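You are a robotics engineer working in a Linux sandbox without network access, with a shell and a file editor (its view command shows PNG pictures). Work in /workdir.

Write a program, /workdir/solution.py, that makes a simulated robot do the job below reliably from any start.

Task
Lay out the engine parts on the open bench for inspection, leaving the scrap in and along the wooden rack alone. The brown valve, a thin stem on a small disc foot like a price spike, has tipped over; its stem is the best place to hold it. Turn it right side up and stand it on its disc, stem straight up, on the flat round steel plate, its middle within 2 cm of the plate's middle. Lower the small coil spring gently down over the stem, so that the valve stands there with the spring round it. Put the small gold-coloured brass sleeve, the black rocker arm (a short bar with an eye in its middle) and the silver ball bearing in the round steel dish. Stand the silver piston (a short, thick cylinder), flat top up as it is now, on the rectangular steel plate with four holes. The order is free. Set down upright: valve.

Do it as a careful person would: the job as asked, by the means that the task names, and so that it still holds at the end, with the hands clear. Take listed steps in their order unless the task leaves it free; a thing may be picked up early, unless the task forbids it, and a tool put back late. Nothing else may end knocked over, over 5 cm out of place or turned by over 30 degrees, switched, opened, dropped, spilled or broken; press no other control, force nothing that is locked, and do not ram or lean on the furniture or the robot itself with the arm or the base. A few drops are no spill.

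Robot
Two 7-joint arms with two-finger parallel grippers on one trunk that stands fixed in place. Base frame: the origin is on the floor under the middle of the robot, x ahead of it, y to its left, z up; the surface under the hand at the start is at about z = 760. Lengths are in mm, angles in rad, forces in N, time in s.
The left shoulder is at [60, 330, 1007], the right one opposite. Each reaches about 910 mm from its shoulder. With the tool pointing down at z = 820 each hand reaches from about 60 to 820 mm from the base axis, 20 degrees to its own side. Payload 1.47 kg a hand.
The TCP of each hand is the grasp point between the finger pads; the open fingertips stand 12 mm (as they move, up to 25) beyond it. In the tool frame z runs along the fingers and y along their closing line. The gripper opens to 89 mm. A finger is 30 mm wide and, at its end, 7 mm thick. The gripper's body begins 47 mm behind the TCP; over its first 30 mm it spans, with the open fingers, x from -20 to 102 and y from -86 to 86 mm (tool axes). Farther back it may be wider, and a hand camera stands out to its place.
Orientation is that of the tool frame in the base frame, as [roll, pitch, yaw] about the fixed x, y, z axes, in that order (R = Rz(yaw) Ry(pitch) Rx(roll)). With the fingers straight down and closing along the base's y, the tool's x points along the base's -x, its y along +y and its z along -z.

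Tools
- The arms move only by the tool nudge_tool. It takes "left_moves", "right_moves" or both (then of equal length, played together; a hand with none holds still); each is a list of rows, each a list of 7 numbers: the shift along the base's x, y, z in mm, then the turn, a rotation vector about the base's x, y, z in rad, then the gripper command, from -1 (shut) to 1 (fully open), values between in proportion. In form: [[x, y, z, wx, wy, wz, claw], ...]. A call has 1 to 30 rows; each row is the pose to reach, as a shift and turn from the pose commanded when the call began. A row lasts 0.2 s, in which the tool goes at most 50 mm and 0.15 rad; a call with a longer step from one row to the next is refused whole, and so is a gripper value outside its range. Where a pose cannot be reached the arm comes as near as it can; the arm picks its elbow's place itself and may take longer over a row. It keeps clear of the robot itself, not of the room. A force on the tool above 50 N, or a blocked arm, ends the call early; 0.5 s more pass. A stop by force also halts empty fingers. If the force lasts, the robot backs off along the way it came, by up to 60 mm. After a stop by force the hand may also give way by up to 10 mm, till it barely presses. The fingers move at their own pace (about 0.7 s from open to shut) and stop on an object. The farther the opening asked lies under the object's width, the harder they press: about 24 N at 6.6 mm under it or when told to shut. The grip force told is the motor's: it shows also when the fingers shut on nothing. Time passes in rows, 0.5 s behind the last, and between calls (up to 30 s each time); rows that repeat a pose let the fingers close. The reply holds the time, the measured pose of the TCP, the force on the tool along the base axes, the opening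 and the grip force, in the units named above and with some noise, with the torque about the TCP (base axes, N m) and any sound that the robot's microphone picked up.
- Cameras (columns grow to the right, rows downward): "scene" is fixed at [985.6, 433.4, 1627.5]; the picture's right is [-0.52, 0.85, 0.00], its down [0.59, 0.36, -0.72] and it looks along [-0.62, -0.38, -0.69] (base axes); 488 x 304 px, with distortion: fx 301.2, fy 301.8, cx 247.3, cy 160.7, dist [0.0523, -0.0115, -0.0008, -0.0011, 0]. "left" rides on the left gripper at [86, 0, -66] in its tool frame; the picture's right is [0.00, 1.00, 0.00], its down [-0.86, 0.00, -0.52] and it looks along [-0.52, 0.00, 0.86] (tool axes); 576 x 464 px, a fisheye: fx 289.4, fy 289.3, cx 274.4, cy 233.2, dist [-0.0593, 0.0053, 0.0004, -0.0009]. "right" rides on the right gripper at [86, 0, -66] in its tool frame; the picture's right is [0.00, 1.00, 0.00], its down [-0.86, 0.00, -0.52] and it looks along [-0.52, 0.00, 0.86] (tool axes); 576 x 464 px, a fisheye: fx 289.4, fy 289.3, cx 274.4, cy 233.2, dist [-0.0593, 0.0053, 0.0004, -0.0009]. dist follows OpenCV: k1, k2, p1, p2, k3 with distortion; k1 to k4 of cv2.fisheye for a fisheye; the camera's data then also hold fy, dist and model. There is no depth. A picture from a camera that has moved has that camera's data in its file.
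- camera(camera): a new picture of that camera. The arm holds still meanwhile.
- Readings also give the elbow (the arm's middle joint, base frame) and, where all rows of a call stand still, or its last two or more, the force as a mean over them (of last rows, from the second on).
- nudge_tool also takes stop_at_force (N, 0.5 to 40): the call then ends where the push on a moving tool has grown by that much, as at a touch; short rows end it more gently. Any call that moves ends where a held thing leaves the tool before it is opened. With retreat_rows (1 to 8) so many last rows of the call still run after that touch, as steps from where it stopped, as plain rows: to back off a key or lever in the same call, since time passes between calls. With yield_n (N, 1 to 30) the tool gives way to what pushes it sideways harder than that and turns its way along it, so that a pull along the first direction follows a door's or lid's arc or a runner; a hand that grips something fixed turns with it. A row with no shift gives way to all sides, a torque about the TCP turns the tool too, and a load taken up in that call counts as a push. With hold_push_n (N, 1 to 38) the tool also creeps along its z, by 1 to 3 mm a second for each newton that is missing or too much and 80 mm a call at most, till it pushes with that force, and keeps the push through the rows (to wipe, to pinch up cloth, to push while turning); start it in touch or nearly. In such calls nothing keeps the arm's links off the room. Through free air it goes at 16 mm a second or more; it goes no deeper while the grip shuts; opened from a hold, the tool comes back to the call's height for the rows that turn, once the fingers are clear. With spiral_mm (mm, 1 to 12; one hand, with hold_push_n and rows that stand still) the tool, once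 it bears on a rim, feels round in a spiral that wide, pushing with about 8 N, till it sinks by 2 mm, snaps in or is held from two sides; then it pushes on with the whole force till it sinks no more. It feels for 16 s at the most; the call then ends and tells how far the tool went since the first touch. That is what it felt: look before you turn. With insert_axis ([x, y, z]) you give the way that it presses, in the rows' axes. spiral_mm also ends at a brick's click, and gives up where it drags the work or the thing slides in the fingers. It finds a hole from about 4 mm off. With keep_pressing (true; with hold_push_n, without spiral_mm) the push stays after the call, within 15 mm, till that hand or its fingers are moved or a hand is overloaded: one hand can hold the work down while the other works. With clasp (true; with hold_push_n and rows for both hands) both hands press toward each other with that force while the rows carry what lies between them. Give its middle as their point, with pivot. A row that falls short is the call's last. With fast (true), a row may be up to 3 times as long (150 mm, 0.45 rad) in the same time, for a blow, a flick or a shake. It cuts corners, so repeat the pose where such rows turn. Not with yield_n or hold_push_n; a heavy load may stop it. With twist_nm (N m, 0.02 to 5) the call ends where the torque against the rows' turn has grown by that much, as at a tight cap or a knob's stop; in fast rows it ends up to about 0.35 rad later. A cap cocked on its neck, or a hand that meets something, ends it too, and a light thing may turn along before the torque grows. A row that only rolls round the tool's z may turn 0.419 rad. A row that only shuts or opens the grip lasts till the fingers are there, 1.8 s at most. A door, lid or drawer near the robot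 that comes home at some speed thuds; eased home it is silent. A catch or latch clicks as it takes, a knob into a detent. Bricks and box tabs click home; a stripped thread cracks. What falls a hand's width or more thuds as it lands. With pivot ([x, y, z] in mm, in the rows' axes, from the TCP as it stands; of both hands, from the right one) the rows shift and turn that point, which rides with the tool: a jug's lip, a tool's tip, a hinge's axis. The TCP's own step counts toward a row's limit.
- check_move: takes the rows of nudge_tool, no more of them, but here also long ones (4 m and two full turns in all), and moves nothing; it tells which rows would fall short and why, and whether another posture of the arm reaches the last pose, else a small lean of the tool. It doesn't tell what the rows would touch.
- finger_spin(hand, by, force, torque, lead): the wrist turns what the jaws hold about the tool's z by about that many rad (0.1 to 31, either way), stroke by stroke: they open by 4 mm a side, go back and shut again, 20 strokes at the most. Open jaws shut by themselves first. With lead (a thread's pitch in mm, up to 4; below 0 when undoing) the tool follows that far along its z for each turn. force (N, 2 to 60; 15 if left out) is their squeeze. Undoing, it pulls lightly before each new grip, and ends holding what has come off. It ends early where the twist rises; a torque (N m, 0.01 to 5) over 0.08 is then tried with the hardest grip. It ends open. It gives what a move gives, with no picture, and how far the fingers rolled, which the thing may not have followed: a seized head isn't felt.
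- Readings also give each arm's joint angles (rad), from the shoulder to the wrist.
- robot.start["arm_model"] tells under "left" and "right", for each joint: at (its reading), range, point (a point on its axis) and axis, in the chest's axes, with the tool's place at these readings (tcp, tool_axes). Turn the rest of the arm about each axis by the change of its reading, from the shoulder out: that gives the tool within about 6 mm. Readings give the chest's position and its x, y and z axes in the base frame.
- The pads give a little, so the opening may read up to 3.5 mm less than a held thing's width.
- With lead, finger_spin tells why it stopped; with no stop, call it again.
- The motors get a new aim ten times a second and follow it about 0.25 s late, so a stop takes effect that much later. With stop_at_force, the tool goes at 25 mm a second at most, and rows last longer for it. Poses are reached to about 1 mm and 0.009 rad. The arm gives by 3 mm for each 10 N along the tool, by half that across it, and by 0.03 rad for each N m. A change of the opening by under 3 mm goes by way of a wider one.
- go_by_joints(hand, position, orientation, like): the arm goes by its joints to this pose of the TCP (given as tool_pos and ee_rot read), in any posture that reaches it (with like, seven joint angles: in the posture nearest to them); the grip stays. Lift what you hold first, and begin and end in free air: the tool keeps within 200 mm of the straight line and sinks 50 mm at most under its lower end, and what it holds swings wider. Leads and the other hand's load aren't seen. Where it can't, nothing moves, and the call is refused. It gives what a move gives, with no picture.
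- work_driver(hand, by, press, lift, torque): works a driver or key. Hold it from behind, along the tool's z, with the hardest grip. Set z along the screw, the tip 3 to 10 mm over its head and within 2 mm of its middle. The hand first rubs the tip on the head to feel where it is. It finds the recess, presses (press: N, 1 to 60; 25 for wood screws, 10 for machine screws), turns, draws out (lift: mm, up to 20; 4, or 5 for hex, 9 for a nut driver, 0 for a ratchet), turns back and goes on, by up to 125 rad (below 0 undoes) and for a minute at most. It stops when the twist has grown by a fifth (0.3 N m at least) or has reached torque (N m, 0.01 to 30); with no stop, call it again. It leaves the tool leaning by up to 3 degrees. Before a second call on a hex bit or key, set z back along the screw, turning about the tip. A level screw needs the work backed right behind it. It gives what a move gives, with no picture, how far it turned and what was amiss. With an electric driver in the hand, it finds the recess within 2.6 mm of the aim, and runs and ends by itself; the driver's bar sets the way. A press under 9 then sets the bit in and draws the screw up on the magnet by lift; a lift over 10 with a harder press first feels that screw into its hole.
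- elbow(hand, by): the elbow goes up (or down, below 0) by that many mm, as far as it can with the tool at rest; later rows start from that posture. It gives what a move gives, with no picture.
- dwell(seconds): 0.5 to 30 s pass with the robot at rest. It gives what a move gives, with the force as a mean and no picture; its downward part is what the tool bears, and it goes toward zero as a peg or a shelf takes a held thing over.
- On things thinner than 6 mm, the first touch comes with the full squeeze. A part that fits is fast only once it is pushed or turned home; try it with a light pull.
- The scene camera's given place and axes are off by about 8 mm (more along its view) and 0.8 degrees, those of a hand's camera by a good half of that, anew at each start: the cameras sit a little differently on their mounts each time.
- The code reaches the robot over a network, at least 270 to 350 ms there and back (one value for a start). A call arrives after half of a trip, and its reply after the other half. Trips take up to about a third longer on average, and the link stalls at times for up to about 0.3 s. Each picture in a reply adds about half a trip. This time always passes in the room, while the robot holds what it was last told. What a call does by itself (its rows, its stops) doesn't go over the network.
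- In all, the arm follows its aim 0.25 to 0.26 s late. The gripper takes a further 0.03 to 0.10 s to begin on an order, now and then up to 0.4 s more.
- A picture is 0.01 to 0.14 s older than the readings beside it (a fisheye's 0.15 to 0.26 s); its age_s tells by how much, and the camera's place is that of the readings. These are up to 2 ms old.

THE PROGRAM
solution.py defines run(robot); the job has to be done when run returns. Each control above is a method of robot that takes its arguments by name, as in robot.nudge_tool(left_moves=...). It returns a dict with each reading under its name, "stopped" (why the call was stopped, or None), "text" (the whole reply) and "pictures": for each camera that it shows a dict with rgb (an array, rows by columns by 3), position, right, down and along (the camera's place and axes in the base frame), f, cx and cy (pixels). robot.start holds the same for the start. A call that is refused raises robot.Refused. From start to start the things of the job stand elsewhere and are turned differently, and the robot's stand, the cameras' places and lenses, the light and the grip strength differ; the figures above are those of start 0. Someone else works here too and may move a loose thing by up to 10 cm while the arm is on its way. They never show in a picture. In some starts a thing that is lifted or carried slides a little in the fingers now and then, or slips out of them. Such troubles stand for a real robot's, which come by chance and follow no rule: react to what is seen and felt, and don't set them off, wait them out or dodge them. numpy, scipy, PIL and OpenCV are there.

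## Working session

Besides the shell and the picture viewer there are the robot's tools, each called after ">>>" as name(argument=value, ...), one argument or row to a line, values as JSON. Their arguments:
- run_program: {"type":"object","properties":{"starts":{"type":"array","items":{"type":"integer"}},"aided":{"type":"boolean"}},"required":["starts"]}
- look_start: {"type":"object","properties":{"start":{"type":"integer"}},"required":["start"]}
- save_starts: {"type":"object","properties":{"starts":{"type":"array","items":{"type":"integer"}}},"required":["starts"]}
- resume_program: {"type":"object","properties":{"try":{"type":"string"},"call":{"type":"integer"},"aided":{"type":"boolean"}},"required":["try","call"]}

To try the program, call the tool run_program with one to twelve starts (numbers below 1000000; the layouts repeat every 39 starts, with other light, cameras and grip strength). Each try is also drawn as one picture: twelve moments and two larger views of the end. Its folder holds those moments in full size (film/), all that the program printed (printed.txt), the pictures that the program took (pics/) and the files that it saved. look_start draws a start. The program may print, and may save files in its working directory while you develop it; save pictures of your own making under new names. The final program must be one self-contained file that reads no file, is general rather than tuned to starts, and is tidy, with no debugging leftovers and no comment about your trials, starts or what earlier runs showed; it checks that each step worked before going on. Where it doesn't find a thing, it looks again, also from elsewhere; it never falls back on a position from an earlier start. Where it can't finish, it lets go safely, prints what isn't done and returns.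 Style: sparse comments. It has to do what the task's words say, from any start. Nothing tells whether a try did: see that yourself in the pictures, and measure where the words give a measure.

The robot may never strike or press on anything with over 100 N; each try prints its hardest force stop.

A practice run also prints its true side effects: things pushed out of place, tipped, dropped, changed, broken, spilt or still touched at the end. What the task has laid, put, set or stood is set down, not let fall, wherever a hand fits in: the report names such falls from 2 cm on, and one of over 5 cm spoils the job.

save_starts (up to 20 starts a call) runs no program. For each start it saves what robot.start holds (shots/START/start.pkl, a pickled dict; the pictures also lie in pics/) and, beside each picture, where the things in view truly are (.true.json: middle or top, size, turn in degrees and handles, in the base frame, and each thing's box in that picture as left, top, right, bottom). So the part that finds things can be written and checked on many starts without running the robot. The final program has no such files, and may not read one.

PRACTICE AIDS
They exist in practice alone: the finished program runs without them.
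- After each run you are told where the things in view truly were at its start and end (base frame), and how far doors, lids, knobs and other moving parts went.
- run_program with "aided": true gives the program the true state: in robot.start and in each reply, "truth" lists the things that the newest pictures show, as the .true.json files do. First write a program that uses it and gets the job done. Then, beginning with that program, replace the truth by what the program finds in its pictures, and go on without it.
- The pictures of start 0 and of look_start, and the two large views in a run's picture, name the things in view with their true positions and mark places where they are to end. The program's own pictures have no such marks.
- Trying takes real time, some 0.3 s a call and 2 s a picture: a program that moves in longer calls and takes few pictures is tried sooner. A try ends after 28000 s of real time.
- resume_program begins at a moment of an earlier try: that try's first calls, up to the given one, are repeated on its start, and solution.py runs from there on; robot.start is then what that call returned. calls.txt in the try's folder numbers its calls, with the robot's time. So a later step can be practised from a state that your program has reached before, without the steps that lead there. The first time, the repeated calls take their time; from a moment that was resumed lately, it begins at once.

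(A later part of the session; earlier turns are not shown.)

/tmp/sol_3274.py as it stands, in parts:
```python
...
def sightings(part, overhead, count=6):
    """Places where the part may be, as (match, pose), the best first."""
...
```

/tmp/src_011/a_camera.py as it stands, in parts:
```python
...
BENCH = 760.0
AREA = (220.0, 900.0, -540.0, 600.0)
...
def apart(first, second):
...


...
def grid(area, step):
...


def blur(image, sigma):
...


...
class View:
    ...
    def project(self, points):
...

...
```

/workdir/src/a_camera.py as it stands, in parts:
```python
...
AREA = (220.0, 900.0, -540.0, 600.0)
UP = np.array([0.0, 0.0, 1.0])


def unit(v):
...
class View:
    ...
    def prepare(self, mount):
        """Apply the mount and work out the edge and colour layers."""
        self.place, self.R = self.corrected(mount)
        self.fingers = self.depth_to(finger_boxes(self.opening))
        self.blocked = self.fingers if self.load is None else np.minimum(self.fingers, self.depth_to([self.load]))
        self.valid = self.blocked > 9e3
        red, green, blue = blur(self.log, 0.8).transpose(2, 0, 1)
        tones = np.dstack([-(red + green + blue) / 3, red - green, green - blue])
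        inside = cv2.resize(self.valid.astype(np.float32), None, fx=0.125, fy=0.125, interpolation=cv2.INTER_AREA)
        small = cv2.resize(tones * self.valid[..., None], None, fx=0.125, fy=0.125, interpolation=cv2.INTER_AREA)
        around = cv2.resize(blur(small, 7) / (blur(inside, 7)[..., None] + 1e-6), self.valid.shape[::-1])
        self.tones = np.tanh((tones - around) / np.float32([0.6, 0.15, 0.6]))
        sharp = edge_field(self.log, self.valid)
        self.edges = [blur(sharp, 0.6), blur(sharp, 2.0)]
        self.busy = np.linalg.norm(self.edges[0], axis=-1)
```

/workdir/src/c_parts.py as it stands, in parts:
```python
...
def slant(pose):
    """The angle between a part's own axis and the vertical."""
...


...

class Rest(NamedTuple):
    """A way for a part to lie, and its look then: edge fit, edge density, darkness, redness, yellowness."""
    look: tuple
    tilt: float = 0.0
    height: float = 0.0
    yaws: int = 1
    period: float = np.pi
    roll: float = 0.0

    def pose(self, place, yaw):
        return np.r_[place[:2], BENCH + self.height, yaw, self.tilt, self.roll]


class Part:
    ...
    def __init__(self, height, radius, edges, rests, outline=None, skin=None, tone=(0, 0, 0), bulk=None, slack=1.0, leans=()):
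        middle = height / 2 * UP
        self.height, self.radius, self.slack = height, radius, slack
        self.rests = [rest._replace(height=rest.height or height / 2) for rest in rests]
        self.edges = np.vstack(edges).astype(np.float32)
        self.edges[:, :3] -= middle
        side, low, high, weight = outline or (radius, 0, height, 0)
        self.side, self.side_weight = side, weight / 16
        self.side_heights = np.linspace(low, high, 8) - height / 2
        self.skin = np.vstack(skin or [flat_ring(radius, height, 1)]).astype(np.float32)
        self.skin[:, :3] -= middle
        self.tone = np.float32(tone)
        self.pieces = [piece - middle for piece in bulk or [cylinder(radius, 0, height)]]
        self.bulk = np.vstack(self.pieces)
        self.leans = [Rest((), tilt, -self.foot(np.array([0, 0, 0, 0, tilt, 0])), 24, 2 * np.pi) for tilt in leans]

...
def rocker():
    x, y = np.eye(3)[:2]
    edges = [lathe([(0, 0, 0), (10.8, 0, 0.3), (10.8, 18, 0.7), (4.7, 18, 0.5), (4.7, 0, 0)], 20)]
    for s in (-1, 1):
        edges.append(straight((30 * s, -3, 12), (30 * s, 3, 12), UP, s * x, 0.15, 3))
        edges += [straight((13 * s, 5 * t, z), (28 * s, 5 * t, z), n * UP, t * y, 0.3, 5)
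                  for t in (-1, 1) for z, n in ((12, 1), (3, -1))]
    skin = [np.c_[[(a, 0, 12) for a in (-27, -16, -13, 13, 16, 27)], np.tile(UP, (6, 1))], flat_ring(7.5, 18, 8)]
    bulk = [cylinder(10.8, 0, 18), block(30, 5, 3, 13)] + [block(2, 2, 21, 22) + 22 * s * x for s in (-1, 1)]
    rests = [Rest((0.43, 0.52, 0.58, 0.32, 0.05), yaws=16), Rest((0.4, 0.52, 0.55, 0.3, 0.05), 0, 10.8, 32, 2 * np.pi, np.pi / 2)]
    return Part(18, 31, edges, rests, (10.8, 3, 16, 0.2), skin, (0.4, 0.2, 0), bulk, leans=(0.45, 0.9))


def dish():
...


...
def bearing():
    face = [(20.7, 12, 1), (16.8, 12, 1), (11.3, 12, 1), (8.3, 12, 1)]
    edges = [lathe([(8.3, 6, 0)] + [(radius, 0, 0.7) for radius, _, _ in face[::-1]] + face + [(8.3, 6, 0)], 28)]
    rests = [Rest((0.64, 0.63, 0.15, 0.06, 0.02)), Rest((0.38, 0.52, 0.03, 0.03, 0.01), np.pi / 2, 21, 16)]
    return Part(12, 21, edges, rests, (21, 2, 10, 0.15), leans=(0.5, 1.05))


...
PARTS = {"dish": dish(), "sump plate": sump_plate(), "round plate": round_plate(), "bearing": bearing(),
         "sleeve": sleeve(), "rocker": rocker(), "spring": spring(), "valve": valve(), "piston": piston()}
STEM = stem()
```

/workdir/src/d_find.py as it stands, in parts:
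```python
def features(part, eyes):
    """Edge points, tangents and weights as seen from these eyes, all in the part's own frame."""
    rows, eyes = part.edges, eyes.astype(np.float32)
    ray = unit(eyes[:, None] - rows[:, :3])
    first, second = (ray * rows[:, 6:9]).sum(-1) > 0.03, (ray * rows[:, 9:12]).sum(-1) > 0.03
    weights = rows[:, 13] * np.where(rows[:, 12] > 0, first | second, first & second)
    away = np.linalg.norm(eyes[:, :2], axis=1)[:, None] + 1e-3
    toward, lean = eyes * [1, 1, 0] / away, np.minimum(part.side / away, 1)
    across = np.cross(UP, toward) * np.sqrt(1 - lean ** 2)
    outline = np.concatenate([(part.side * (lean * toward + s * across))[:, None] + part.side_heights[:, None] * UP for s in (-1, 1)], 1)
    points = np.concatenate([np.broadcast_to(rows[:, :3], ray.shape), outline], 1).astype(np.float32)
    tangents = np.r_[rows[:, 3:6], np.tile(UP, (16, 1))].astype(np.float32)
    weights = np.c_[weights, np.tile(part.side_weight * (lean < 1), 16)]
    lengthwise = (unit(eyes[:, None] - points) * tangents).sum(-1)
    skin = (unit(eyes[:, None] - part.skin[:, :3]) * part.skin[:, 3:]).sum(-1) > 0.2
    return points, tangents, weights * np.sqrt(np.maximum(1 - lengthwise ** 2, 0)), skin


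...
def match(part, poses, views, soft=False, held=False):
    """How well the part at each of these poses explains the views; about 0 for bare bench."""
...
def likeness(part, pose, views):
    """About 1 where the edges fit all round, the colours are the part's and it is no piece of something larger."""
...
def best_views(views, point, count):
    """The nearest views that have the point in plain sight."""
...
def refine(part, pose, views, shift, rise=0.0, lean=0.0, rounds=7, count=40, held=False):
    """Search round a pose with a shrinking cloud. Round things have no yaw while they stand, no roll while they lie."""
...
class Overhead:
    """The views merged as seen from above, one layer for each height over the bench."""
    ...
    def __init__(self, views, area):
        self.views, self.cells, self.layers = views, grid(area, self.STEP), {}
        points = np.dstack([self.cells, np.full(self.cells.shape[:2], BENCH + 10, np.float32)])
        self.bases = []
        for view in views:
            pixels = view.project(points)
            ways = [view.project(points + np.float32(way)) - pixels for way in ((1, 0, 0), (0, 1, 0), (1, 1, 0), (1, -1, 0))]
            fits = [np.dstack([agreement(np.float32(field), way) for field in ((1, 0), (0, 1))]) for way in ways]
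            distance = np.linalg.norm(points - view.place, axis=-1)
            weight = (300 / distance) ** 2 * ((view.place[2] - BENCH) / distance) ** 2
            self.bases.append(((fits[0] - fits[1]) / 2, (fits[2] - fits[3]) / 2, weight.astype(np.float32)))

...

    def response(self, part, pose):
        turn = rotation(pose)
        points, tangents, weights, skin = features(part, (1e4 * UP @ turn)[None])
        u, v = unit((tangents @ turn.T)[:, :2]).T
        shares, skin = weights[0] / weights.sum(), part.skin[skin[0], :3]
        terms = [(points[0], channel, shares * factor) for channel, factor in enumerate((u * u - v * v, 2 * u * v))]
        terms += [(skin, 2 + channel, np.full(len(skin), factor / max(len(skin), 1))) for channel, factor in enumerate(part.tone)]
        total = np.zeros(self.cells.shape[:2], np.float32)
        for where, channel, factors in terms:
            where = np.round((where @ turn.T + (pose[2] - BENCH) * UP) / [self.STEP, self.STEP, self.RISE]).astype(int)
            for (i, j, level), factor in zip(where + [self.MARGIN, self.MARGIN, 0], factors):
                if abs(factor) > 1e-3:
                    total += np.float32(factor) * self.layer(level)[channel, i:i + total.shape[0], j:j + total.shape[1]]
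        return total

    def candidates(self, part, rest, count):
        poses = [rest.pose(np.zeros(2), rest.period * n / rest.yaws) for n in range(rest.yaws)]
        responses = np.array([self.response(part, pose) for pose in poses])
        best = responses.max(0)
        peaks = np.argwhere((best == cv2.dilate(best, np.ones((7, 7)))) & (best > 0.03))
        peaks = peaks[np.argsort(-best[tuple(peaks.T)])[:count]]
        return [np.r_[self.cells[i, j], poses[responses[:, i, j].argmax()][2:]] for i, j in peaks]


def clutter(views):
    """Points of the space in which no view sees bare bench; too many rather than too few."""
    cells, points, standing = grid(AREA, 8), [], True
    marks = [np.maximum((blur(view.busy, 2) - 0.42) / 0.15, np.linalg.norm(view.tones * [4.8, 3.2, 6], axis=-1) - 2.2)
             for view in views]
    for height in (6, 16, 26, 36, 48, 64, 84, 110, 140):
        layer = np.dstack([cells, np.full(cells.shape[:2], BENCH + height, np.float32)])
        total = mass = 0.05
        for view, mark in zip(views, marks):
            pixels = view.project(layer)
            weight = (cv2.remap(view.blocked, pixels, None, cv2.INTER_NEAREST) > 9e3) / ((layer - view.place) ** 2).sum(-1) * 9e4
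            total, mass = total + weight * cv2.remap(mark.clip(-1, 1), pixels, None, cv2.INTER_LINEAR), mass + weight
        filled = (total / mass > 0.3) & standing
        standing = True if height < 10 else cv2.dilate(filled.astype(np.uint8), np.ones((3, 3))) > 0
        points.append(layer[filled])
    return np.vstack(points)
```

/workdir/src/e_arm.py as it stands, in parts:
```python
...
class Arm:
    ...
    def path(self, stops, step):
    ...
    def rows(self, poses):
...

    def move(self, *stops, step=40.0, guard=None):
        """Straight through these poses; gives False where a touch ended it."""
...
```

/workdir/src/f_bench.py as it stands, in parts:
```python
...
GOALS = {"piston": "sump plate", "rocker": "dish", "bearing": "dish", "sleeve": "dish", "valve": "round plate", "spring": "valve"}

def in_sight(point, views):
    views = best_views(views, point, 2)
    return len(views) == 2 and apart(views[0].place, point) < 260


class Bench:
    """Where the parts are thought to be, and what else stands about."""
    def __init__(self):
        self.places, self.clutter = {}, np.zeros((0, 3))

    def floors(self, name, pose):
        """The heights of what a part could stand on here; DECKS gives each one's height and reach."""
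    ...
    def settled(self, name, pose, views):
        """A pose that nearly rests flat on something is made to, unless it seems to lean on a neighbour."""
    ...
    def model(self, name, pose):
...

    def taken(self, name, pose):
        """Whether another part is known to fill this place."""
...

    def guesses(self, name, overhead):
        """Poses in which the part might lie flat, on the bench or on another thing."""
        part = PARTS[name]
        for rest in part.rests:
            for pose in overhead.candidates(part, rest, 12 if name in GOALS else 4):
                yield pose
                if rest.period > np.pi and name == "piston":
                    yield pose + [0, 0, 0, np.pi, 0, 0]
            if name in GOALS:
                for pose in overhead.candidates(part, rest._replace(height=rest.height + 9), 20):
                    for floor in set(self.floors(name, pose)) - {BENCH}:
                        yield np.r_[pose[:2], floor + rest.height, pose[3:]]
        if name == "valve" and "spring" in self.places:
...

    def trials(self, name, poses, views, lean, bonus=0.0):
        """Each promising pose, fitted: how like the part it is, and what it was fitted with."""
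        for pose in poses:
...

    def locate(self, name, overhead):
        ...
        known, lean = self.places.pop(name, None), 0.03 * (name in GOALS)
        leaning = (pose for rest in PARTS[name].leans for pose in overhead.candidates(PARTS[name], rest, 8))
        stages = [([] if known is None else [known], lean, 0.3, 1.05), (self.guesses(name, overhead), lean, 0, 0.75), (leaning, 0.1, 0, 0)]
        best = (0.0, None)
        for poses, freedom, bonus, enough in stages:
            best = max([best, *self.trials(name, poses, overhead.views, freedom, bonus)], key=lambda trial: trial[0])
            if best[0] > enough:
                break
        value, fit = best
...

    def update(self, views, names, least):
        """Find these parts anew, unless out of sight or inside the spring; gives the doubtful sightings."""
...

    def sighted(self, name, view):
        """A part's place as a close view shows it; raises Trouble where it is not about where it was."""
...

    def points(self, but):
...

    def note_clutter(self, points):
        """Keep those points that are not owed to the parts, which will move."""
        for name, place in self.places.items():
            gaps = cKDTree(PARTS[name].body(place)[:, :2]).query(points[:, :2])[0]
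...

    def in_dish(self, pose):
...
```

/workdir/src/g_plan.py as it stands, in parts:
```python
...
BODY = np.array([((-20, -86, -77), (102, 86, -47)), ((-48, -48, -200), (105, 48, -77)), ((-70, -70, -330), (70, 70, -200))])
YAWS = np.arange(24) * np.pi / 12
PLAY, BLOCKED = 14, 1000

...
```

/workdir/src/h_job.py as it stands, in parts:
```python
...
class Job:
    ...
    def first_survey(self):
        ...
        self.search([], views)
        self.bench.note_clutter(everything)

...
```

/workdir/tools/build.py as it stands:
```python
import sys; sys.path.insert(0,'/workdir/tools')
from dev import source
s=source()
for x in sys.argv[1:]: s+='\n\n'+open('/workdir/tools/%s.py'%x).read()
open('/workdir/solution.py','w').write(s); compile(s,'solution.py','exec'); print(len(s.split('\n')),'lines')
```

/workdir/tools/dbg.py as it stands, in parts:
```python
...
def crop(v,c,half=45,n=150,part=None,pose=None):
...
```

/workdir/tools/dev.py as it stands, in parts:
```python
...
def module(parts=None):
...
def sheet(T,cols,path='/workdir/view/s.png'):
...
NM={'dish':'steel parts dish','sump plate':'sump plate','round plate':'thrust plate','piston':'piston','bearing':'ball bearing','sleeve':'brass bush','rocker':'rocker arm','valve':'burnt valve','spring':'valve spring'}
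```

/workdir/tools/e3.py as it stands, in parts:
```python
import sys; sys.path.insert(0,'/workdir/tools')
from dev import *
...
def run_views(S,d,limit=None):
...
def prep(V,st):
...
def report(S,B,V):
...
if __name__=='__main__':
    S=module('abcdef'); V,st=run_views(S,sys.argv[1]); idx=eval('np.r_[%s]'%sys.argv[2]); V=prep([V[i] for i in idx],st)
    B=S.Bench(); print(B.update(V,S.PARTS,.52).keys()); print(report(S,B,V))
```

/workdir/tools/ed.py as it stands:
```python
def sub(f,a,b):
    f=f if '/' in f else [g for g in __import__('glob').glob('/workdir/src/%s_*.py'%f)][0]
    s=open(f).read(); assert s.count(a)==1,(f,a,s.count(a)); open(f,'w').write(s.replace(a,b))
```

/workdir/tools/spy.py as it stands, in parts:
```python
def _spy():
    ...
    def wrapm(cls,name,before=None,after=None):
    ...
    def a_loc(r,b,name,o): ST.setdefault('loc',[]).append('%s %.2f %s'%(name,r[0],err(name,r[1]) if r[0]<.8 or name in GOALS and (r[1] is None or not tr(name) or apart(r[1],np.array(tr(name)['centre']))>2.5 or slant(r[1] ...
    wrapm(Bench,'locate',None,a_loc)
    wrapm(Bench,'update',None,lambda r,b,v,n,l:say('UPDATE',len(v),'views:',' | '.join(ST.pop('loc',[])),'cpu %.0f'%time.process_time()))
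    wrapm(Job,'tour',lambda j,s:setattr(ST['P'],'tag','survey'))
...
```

View /workdir/view/s.png

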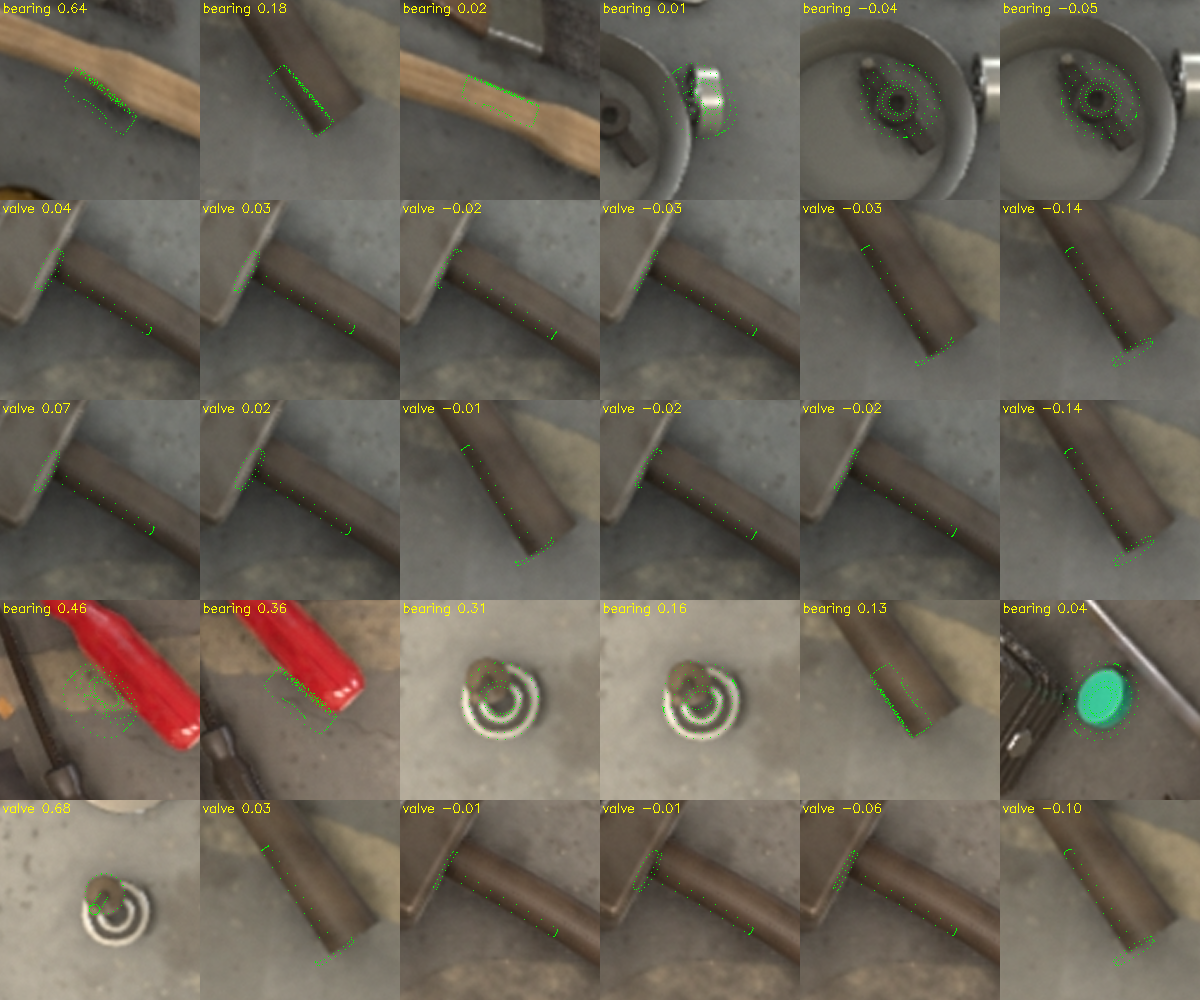

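```bash
cd /workdir && python3 - <<'E'
import sys; sys.path.insert(0,'tools')
from ed import sub
sub('d','''    first, second = (ray * rows[:, 6:9]).sum(-1) > 0.03, (ray * rows[:, 9:12]).sum(-1) > 0.03
    weights = rows[:, 13] * np.where(rows[:, 12] > 0, first | second, first & second)
''','''    first, second = (ray * rows[:, 6:9]).sum(-1), (ray * rows[:, 9:12]).sum(-1)
    facing = np.where(rows[:, 12] > 0, np.maximum(first, second), np.minimum(first, second))
    weights = rows[:, 13] * np.clip(4 * facing, 0, 1)
''')
sub('d','''    def response(self, part, pose):''','''    def relief(self):
        """How much each cell stands out from bare bench."""
        layer = self.layer(2)[:, self.MARGIN:-self.MARGIN, self.MARGIN:-self.MARGIN]
        return blur(np.hypot(*layer[:2]) + 0.4 * np.linalg.norm(layer[2:], axis=0), 2.5)

    def response(self, part, pose):''')
sub('c','''class Rest(NamedTuple):
    """A way for a part to lie, and its look then: edge fit, edge density, darkness, redness, yellowness."""''','''class Rest(NamedTuple):
    """A way for a part to lie, and its look then: edge fit, edge density, darkness, redness, yellowness.

    With no yaws to try, it is too rare to be looked for all over the bench."""''')
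sub('c','0, 10.8, 32, 2 * np.pi, np.pi / 2)','0, 10.8, 0, roll=np.pi / 2)')
sub('c','np.pi / 2, 21, 16)','np.pi / 2, 21, 0)')
sub('c',', 24, 2 * np.pi) for tilt in leans]',') for tilt in leans]')
s=open('src/f_bench.py').read(); a=s.index('    def guesses'); b=s.index('    def trials')
s=s[:a]+'''    def guesses(self, name, overhead, ranks):
        """Poses in which the part might lie flat, on the bench or on another thing."""
        part = PARTS[name]
        for rest in (rest for rest in part.rests if rest.yaws):
            for pose in overhead.candidates(part, rest)[ranks]:
                yield pose
                if rest.period > np.pi and name == "piston":
                    yield pose + [0, 0, 0, np.pi, 0, 0]
            if name in GOALS:
                for pose in overhead.candidates(part, rest._replace(height=rest.height + 9))[ranks]:
                    for floor in set(self.floors(name, pose)) - {BENCH}:
                        yield np.r_[pose[:2], floor + rest.height, pose[3:]]
        if name == "valve" and "spring" in self.places:
            yield np.r_[self.places["spring"][:2], self.places["spring"][2] + 14, 0, 0, 0]

    def odd_guesses(self, name, overhead):
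        """The best of all ways to lie or lean, at the spots that were bare in the first survey and no longer are."""
        if self.relief is None or name not in GOALS:
            return
        part, found = PARTS[name], []
        news = ((overhead.relief() - self.relief) * self.vacant(overhead.cells, 7))[::2, ::2].ravel()
        for spot in overhead.cells[::2, ::2].reshape(-1, 2)[np.argsort(-news)[:160]]:
            poses = np.array([rest.pose(spot, yaw) for rest in part.rests + part.leans for yaw in YAWS[:24 if rest[1] + rest.roll else 12]])
            poses[:, 2] += self.floors(name, spot).min() - BENCH
            scores = match(part, poses, best_views(overhead.views, poses[0, :3], 3), True) + np.zeros(len(poses))
            found.append((scores.max(), poses[scores.argmax()]))
        yield from (pose for _, pose in sorted(found, key=lambda entry: -entry[0])[:16])

    def vacant(self, cells, margin):
        return cKDTree(self.points(set(PARTS) - set(GOALS))[:, :2]).query(cells, distance_upper_bound=2 * margin)[0] > margin

'''+s[b:]
open('src/f_bench.py','w').write(s)
sub('f','''        leaning = (pose for rest in PARTS[name].leans for pose in overhead.candidates(PARTS[name], rest, 8))
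        stages = [([] if known is None else [known], lean, 0.3, 1.05), (self.guesses(name, overhead), lean, 0, 0.75), (leaning, 0.1, 0, 0)]
''','''        stages = [([] if known is None else [known], lean, 0.3, 1.05),
                  (self.guesses(name, overhead, slice(7)), lean, 0, 0.75),
                  (self.guesses(name, overhead, slice(7, 32)), lean, 0, 0.75),
                  (self.odd_guesses(name, overhead), 0.1, 0, 0)]
''')
sub('f','self.places, self.clutter = {}, np.zeros((0, 3))','self.places, self.clutter, self.relief = {}, np.zeros((0, 3)), None')
sub('f','''    def note_clutter(self, points):
        """Keep those points that are not owed to the parts, which will move."""
''','''    def note_clutter(self, points, views):
        """Keep what is not owed to the parts, which will move."""
        overhead = Overhead(views, AREA)
        self.relief = 1.3 * cv2.dilate(overhead.relief() * self.vacant(overhead.cells, 12), np.ones((3, 3)))
''')
sub('h','note_clutter(everything)','note_clutter(everything, views)')
sub('d','''    def candidates(self, part, rest, count):
        poses''','''    def candidates(self, part, rest):
        """The places at which a part so resting fits, the best first."""
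        if (part, rest) not in self.found:
            self.found[part, rest] = list(self.peaks(part, rest))
        return self.found[part, rest]

    def peaks(self, part, rest):
        poses''')
sub('d','''        peaks = peaks[np.argsort(-best[tuple(peaks.T)])[:count]]
        return [np.r_[self.cells[i, j], poses[responses[:, i, j].argmax()][2:]] for i, j in peaks]''','''        for i, j in peaks[np.argsort(-best[tuple(peaks.T)])[:40]]:
            yield np.r_[self.cells[i, j], poses[responses[:, i, j].argmax()][2:]]''')
sub('d','self.views, self.cells, self.layers = views, grid(area, self.STEP), {}','self.views, self.cells, self.layers, self.found = views, grid(area, self.STEP), {}, {}')
sub('g','YAWS = np.arange(24) * np.pi / 12\n','')
sub('a','UP = np.array([0.0, 0.0, 1.0])\n','UP = np.array([0.0, 0.0, 1.0])\nYAWS = np.arange(24) * np.pi / 12\n')
sub('f','YAWS[:24 if rest[1] + rest.roll else 12]','YAWS')
E
cat > tools/e4.py <<'E'
# e4.py DIR@range ... : first survey, then re-detect on the range
import sys; sys.path.insert(0,'/workdir/tools')
from e3 import *
S=module('abcdef'); PIC=[]
for a in sys.argv[1:]:
    d,*rs=a.split('@'); rs=[eval('np.r_[%s]'%r) for r in rs]; A,st=run_views(S,glob.glob('runs/'+d)[0],max([11]+[r.max() for r in rs])+1)
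    V=prep(A[:12],st); t=time.time(); B=S.Bench(); dd=B.update(V,S.PARTS,.52); print(d,'%.0fs'%(time.time()-t),list(dd),report(S,B,V),flush=True)
    if rs: B.note_clutter(S.clutter(V),V)
    for idx in rs:
        V=prep([A[i] for i in idx],st); old=dict(B.places); T=V[-1].truth
        for n in S.GOALS:
            if n in B.places and S.apart(B.places[n],np.array(T[NM[n]]['centre']))>8: B.places.pop(n)
        t=time.time(); dd=B.update(V,S.PARTS,.52); print('  ',idx[0],idx[-1]+1,'%.0fs'%(time.time()-t),list(dd),report(S,B,V),flush=True)
        O=S.Overhead(V,S.AREA); r=O.relief(); PIC.append(np.clip(np.dstack([(r-B.relief)*900,r*300,B.relief*250]),0,255).astype(np.uint8)[::-1,::-1].copy())
        B.places=old
if PIC: sheet(PIC,2,'/workdir/view/n.png')
E
export OMP_NUM_THREADS=1 OPENBLAS_NUM_THREADS=1; (python3 tools/e4.py 011_start72 010_start33 010_start16 & python3 tools/e4.py 011_start94@33:37@33:45; wait)
```

```text
011_start94 32s []  | dish 1.01 [-0.3  0.4  0. ] 0 | sump plate 1.09 [ 0.2 -0.5  0. ] 0 | round plate 0.88 [ 1.  -0.5  0. ] 0 | bearing 0.88 [ 0.3 -0.2  0. ] 0 | sleeve 0.88 [0.7 0.2 0. ] 0 | rocker 0.80 [ 0.3 -1.3 -2. ] 0 | spring 0.97 [-0.  -0.2  0. ] 0 | valve 0.79 [-0.3 -0.3 -0.1] -1 | piston 1.01 [ 0.4 -0.5  0.5] 0
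011_start72 36s ['bearing', 'valve']  | dish 0.97 [-0.9  0.9  0. ] 0 | sump plate 1.07 [ 0.2 -0.1  0. ] 0 | round plate 0.92 [ 0.7 -0.9  0. ] 0 | bearing 0.31 [ 0.6 -0.2  0. ] 0 | sleeve 0.90 [0.9 0.1 0. ] 0 | rocker 0.80 [-0.6 -1.  -2. ] 0 | spring 0.79 [0.5 0.2 0. ] 0 | valve 0.67 [0.6 1.4 0. ] 0 | piston 1.10 [0.3 0.4 0.5] 0
   33 37 21s ['bearing']  | dish 0.97 [-0.2  0.6  0. ] 0 | sump plate 0.88 [ 0.1 -0.2  0. ] 0 | round plate 0.86 [ 1.7 -0.3  0. ] 0 | bearing LOST | sleeve 1.00 [0.7 0.8 0. ] 0 | rocker 0.78 [-0.   0.7 -2. ] 0 | spring 0.13 [-0.  -0.2  0. ] 0 | valve 0.71 [-0.2 -0.2 -0.6] -1 | piston 1.03 [-0.2 -0.8  0.5] 0
010_start33 42s ['bearing', 'valve']  | dish 1.04 [1.  1.2 0. ] 0 | sump plate 1.07 [0.8 0.7 0. ] 0 | round plate 1.08 [0.4 1.  0. ] 0 | bearing 0.30 [0.5 0.5 0. ] 0 | sleeve 0.92 [0.3 0.7 0. ] 0 | rocker 0.87 [ 1.1  0.3 -2. ] 0 | spring 0.90 [0.8 0.4 0. ] 0 | valve 0.69 [1.3 2.1 0. ] 0 | piston 0.86 [1.  0.1 0.5] 0
   33 45 46s ['bearing']  | dish 0.93 [-0.2  0.6  0. ] 0 | sump plate 0.89 [ 0.1 -0.3  0. ] 0 | round plate 0.83 [ 1.  -0.4  0. ] 0 | bearing 0.39 [46.5 20.8  6.5] -19 | sleeve 0.85 [0.5 0.1 0. ] 0 | rocker LOST | spring 0.98 [-0.6 -0.1  0. ] 0 | valve 0.79 [-0.3  0.1 -0.4] -1 | piston 0.99 [ 0.6 -1.   0.5] 0
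010_start16 45s []  | dish 0.97 [-0.1  0.5  0. ] 0 | sump plate 1.05 [0.7 0.2 0. ] 0 | round plate 0.85 [ 0.7 -0.2  0. ] 0 | bearing 0.94 [-0.2 -0.6  0. ] 0 | sleeve 0.90 [ 0.  -0.3  0. ] 0 | rocker 0.75 [ 0.2 -0.1 -2. ] 0 | spring 0.98 [-0.1 -0.9  0. ] 0 | valve 0.78 [-0.9  0.3 -0.4] -2 | piston 1.01 [0.7 0.1 0.5] 0
```

View /workdir/view/n.png

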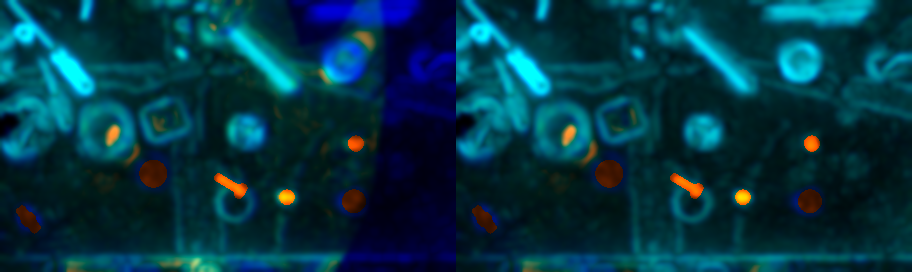

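```bash
cd /workdir && python3 - <<'E'
import sys; sys.path.insert(0,'tools')
from ed import sub
s=open('src/d_find.py').read(); a=s.index('    def relief'); b=s.index('    def response'); s=s[:a]+s[b:]
a=s.index('def clutter')
s=s[:a]+'''def relief(views, cells, height):
    """From -1 where the views see bare bench through these cells to 1 where they all see something else."""
    layer = np.dstack([cells, np.full(cells.shape[:2], BENCH + height, np.float32)])
    total, mass = 0.05, 0.05
    for view in views:
        pixels = view.project(layer)
        weight = (cv2.remap(view.blocked, pixels, None, cv2.INTER_NEAREST) > 9e3) / ((layer - view.place) ** 2).sum(-1) * 9e4
        total, mass = total + weight * cv2.remap(view.marked, pixels, None, cv2.INTER_LINEAR), mass + weight
    return total / mass, mass


def clutter(views):
    """Points of the space in which no view sees bare bench; too many rather than too few."""
    cells, points, standing = grid(AREA, 8), [], True
    for height in (6, 16, 26, 36, 48, 64, 84, 110, 140):
        filled = (relief(views, cells, height)[0] > 0.3) & standing
        standing = True if height < 10 else cv2.dilate(filled.astype(np.uint8), np.ones((3, 3))) > 0
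        points.append(np.c_[cells[filled], np.full(filled.sum(), BENCH + height)])
    return np.vstack(points)
'''
open('src/d_find.py','w').write(s)
sub('a','''        self.busy = np.linalg.norm(self.edges[0], axis=-1)
''','''        self.busy = np.linalg.norm(self.edges[0], axis=-1)
        tinted = np.linalg.norm(self.tones * np.float32([4.8, 3.2, 6]), axis=-1) - 2.2
        self.marked = np.maximum((blur(self.busy, 2) - 0.42) / 0.15, tinted).clip(-1, 1)
''')
E
cat > /tmp/t.py <<'E'
import sys; sys.path.insert(0,'/workdir/tools')
from e3 import *
S=module('abcdef'); A,st=run_views(S,'runs/011_start94',45); prep(A[:12]+A[33:],st)
cells=S.grid(S.AREA,5); PIC=[]
for h in (10,20):
  r0=S.blur(S.relief(A[:12],cells,h)[0],1.2)
  for V in (A[33:37],A[33:45]):
    r,m=S.relief(V,cells,h); r=S.blur(r,1.2); d=(r-cv2.dilate(r0,np.ones((2,2))))*(m>1)
    PIC.append(cv2.resize(np.clip(np.dstack([d*400,(r+1)*70,(r0+1)*70]),0,255).astype(np.uint8)[::-1,::-1].copy(),None,fx=2.5,fy=2.5))
sheet(PIC,2,'view/n.png')
E
export OMP_NUM_THREADS=1 OPENBLAS_NUM_THREADS=1; python3 /tmp/t.py
```

```text
(no output)
```

View /workdir/view/n.png

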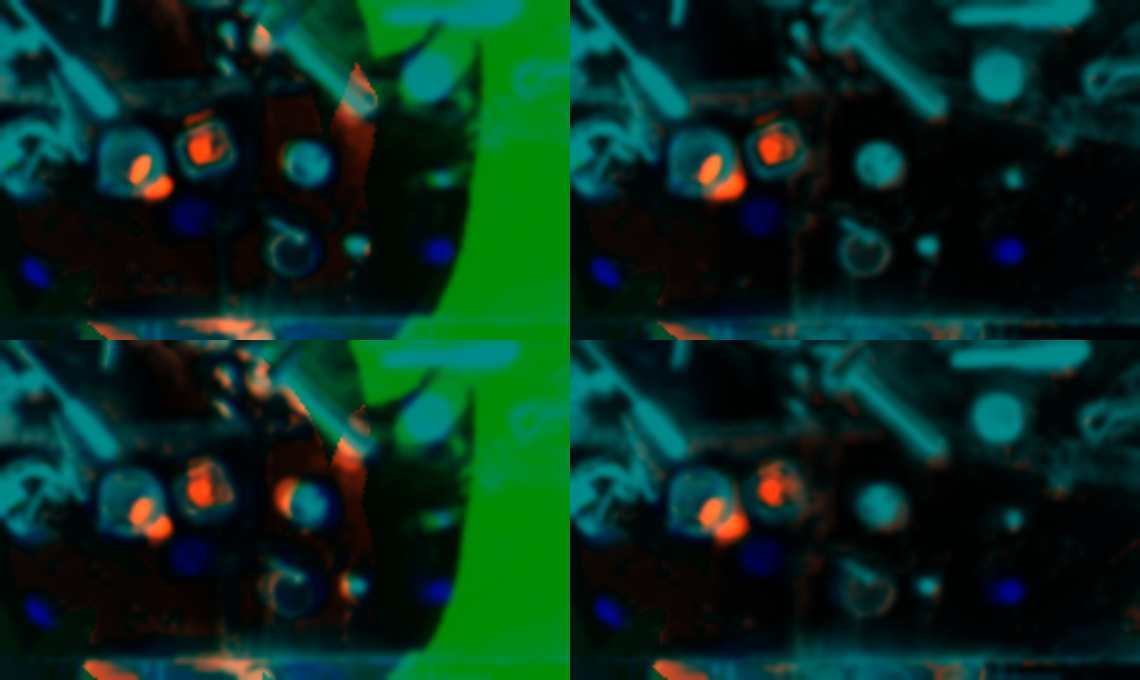

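```bash
cd /workdir && python3 - <<'E'
import sys; sys.path.insert(0,'tools')
from ed import sub
sub('d','''def relief(views, cells, height):
    """From -1 where the views see bare bench through these cells to 1 where they all see something else."""''','''def relief(views, cells, height, bias=0.05):
    """From -1 where the views see bare bench through these cells to 1 where they all see something else.

    The bias decides where they see little."""''')
sub('d','total, mass = 0.05, 0.05','total, mass = bias, abs(bias)')
sub('d','return total / mass, mass','return total / mass')
sub('d','relief(views, cells, height)[0] > 0.3','relief(views, cells, height) > 0.3')
s=open('src/f_bench.py').read(); a=s.index('    def odd_guesses'); b=s.index('    def sighted')
s=s[:a]+'''    def odd_guesses(self, name, views):
        """The best of all ways to lie or lean, at the spots that were bare in the first survey and no longer are."""
        part, found = PARTS[name], []
        news = (blur(relief(views, CELLS, 12, -0.5), 1.2) - self.relief) * self.vacant(8)
        for spot in CELLS.reshape(-1, 2)[np.argsort(-news.ravel())[:140]]:
            poses = np.array([rest.pose(spot, yaw) for rest in part.rests + part.leans for yaw in YAWS])
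            poses[:, 2] += self.floors(name, spot).min() - BENCH
            scores = match(part, poses, best_views(views, poses[0, :3], 3), True) + np.zeros(len(poses))
            found.append((scores.max(), poses[scores.argmax()]))
        return [pose for _, pose in sorted(found, key=lambda entry: -entry[0])[:20]]

    def vacant(self, margin):
        return cKDTree(self.points(set(PARTS) - set(GOALS))[:, :2]).query(CELLS, distance_upper_bound=2 * margin)[0] > margin

    def best_fit(self, name, poses, views, best=(0.0, None), bonus=0.0, freedom=1):
        """Fit each promising pose; gives the likeliest and how like the part it is, unless none beats the best so far."""
        lean, winner = 0.03 * freedom * (name in GOALS), None
        for pose in poses:
            part, near = self.model(name, pose), best_views(views, pose[:3], 5)
            if near and (bonus or match(part, pose[None], near, True)[0] > 0.05):
                pose = refine(part, pose, near, 2.5, 2.5, lean, rounds=5, count=26)
                value = likeness(part, pose, near) + bonus
                if value > best[0] and not self.taken(name, pose):
                    best, winner = (value, pose), (part, pose, near)
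        return (best[0], self.settled(name, refine(*winner, 1.5, 1.5, 1.5 * lean), winner[2])) if winner else best

    def locate(self, name, overhead):
        """Where a part was last seen, less is asked of it."""
        known, views = self.places.pop(name, None), overhead.views
        best = self.best_fit(name, [] if known is None else [known], views, bonus=0.3)
        for ranks, enough in ((slice(7), 1.05), (slice(7, 32), 0.75)):
            if best[0] < enough:
                best = self.best_fit(name, self.guesses(name, overhead, ranks), views, best)
        return best

    def update(self, views, names, least):
        """Find these parts anew, unless out of sight or inside the spring; gives the doubtful sightings."""
        overhead, doubts = Overhead(views, AREA), {}
        for name in names:
            known = self.places.get(name)
            if known is None or (in_sight(known[:3], views) and self.model(name, known) is not STEM):
                self.judge(name, self.locate(name, overhead), least, doubts)
        for name in [name for name in doubts if name in GOALS and self.relief is not None]:
            self.places.pop(name, None)
            self.judge(name, self.best_fit(name, self.odd_guesses(name, views), views, doubts.pop(name), freedom=3), least, doubts)
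        return {name: pose for name, (_, pose) in doubts.items() if pose is not None}

    def judge(self, name, sighting, least, doubts):
        """The bearing's rings and the sleeve's colour are unmistakable; the rocker hardly shows in the dish."""
        value, pose = sighting
        dim = name == "rocker" and pose is not None and self.in_dish(pose)
        if value > 0.25 and (value > least or dim or name == "sleeve" or name == "bearing" and slant(pose) < 0.1):
            self.places[name] = pose
        if value < (0.4 if dim else 0.72):
            doubts[name] = sighting

'''+s[b:]
open('src/f_bench.py','w').write(s)
sub('f','''        overhead = Overhead(views, AREA)
        self.relief = 1.3 * cv2.dilate(overhead.relief() * self.vacant(overhead.cells, 12), np.ones((3, 3)))
''','''        self.relief = cv2.dilate(blur(np.where(self.vacant(10), relief(views, CELLS, 12), -0.8), 1.2), np.ones((2, 2)))
''')
sub('f','\n\n\ndef in_sight','\nCELLS = grid((265, 860, -520, 580), 5)\n\n\ndef in_sight')
s=open('tools/e4.py').read(); s=s[:s.index("        O=S.Overhead")]+"        B.places=old\n"; open('tools/e4.py','w').write(s)
sub('tools/spy.py','''    wrapm(Bench,'locate',None,a_loc)
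''','''    wrapm(Bench,'judge',None,lambda r,b,name,s,l,d:a_loc(s,b,name,None))
''')
E
export OMP_NUM_THREADS=1 OPENBLAS_NUM_THREADS=1; (python3 tools/e4.py 010_start16@58:65 & python3 tools/e4.py 011_start94@33:37@33:45; wait); python3 tools/build.py proxy mess spy
```

```text
011_start94 43s []  | dish 1.01 [-0.3  0.4  0. ] 0 | sump plate 1.09 [ 0.2 -0.5  0. ] 0 | round plate 0.88 [ 1.  -0.5  0. ] 0 | bearing 0.88 [ 0.3 -0.2  0. ] 0 | sleeve 0.88 [0.7 0.2 0. ] 0 | rocker 0.80 [ 0.3 -1.3 -2. ] 0 | spring 0.97 [-0.  -0.2  0. ] 0 | valve 0.79 [-0.3 -0.3 -0.1] -1 | piston 1.01 [ 0.4 -0.5  0.5] 0
010_start16 47s []  | dish 0.97 [-0.1  0.5  0. ] 0 | sump plate 1.05 [0.7 0.2 0. ] 0 | round plate 0.85 [ 0.7 -0.2  0. ] 0 | bearing 0.94 [-0.2 -0.6  0. ] 0 | sleeve 0.90 [ 0.  -0.3  0. ] 0 | rocker 0.75 [ 0.2 -0.1 -2. ] 0 | spring 0.98 [-0.1 -0.9  0. ] 0 | valve 0.78 [-0.9  0.3 -0.4] -2 | piston 1.01 [0.7 0.1 0.5] 0
   33 37 30s []  | dish 0.97 [-0.2  0.6  0. ] 0 | sump plate 0.88 [ 0.1 -0.2  0. ] 0 | round plate 0.86 [ 1.7 -0.3  0. ] 0 | bearing 1.04 [1.7 1.  0.8] -6 | sleeve 1.00 [0.7 0.8 0. ] 0 | rocker 0.78 [-0.   0.7 -2. ] 0 | spring 0.13 [-0.  -0.2  0. ] 0 | valve 0.71 [-0.2 -0.2 -0.6] -1 | piston 1.03 [-0.2 -0.8  0.5] 0
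   33 45 40s []  | dish 0.93 [-0.2  0.6  0. ] 0 | sump plate 0.89 [ 0.1 -0.3  0. ] 0 | round plate 0.83 [ 1.  -0.4  0. ] 0 | bearing 0.98 [2.  0.9 0.2] -5 | sleeve 0.85 [0.5 0.1 0. ] 0 | rocker 0.74 [-0.1  0.6 -2. ] 0 | spring 0.98 [-0.6 -0.1  0. ] 0 | valve 0.79 [-0.3  0.1 -0.4] -1 | piston 0.99 [ 0.6 -1.   0.5] 0
   58 65 96s ['bearing', 'rocker', 'spring', 'valve']  | dish 0.71 [-0.4  0.2  0. ] 0 | sump plate 0.80 [-0.1 -0.3  0. ] 0 | round plate 0.88 [ 0.6 -0.5  0. ] 0 | bearing 0.71 [-166.6 -680.3    8.1] 61 | sleeve 0.80 [-0.  -0.7  0. ] 0 | rocker LOST | spring 0.61 [-0.4  0.2 -3. ] 0 | valve LOST | piston 0.93 [-0.   0.4  0.5] 0
1509 lines
```

```bash
cd /workdir && export OMP_NUM_THREADS=1 OPENBLAS_NUM_THREADS=1; python3 tools/c1.py runs/011_start94 bearing 33:37 33:45 45:57; cat > /tmp/t.py <<'E'
import sys; sys.path.insert(0,'/workdir/tools')
from e3 import *
from dbg import S,crop
A,st=run_views(S,'runs/010_start16',65); V=prep(A[58:65],st); TT=[]
p=S.PARTS['bearing']; c=np.array([404.4,-325.3,778.1]); vs=S.best_views(V,c,5); print([(V.index(v),round(np.linalg.norm(v.place-c))) for v in vs])
ps=np.array([np.r_[c,y,1.065,0] for y in np.arange(0,6.28,.05)]); q=S.refine(p,ps[S.match(p,ps,vs).argmax()],vs,1,1,.03); print(q,S.likeness(p,q,vs),S.LAST)
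TT+=[crop(v,c,55,200,part=p,pose=q) for v in (vs*6)[:6]]
c=np.array([390,9,801.]); vs=S.best_views(V,c,5); q=S.refine(S.STEM,np.r_[c,0,0,0],vs,2,2); print(q,S.likeness(S.STEM,q,vs),S.LAST)
TT+=[crop(v,c,55,200,part=S.STEM,pose=q) for v in (vs*6)[:6]]
sheet(TT,6)
E
python3 /tmp/t.py
```

```text
[520.71 279.32 781.17   3.76   1.57   0.  ] L 0.78 [0.38 0.22 0.32 0.   0.53 0.04 0.03 0.02] (0.38, 0.52, 0.03, 0.03, 0.01) [33, 35, 36]
[520.87 279.27 781.15   3.75   1.57   0.  ] L 0.77 [0.36 0.23 0.35 0.   0.53 0.07 0.02 0.01] (0.38, 0.52, 0.03, 0.03, 0.01) [33, 35, 36, 39, 41]
[520.67 279.21 781.83   0.62   1.57   0.  ] L 0.70 [0.34 0.2  0.34 0.   0.54 0.06 0.01 0.01] (0.38, 0.52, 0.03, 0.03, 0.01) [55, 50, 52, 46, 51]
[(0, 417)]
[ 404.26 -325.57  778.07    0.5     1.07    0.  ] 0.7105393002824649 [array([ 0.59,  0.24,  0.11,  0.  ,  0.3 ,  0.1 , -0.  , -0.  ])]
[390.32  10.01 800.06   0.     0.     0.  ] -0.327040464865745 [array([0.24, 0.03, 0.37, 0.14, 0.51, 0.44, 0.44, 0.11])]
```

View /workdir/view/s.png

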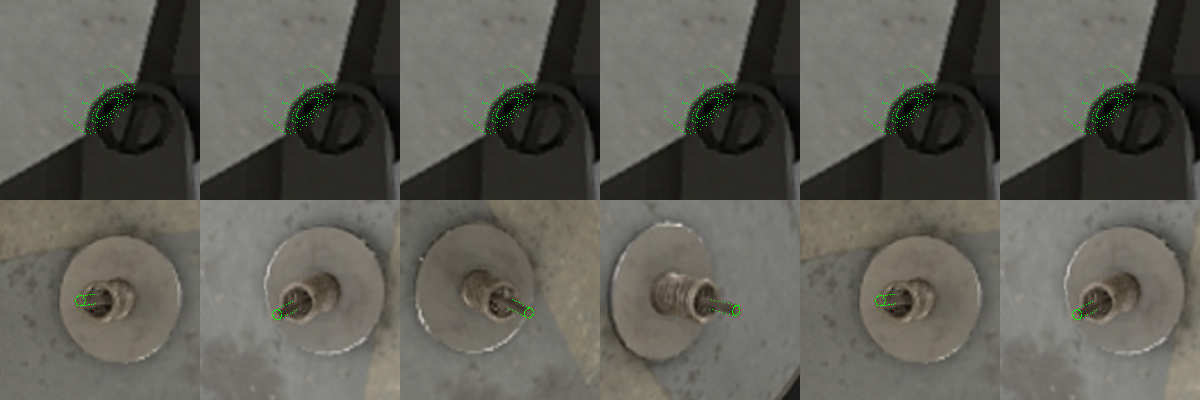

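```bash
cd /workdir && python3 - <<'E'
import sys; sys.path.insert(0,'tools')
from ed import sub
sub('c','Rest((0.38, 0.52, 0.03, 0.03, 0.01)','Rest((0.44, 0.52, 0.03, 0.03, 0.01)')
sub('f','''        if name == "valve" and "spring" in self.places:
            yield np.r_[self.places["spring"][:2], self.places["spring"][2] + 14, 0, 0, 0]
''','')
sub('f','''            part, near = self.model(name, pose), best_views(views, pose[:3], 5)
            if near and (bonus''','''            part, near = PARTS[name], best_views(views, pose[:3], 5)
            if in_sight(pose[:3], near) and (bonus''')
sub('f','''        """Where a part was last seen, less is asked of it."""
        known, views = self.places.pop(name, None), overhead.views
        best = self.best_fit(name, [] if known is None else [known], views, bonus=0.3)
''','''        """Where a part was last seen, less is asked of it; the valve stays in the spring unless it shows elsewhere."""
        known, views, best = self.places.pop(name, None), overhead.views, (0.0, None)
        if known is not None:
            best = (0.75, known) if self.model(name, known) is STEM else self.best_fit(name, [known], views, bonus=0.3)
''')
sub('f','''"""Find these parts anew, unless out of sight or inside the spring; gives the doubtful sightings."""''','''"""Find these parts anew, unless out of sight; gives the doubtful sightings."""''')
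sub('f','''            if known is None or (in_sight(known[:3], views) and self.model(name, known) is not STEM):''','''            if known is None or in_sight(known[:3], views):''')
sub('f','''        part = self.model(name, pose)
        rest, floors''','''        part = PARTS[name]
        rest, floors''')
E
python3 tools/build.py proxy mess spy
```

```text
1508 lines
```

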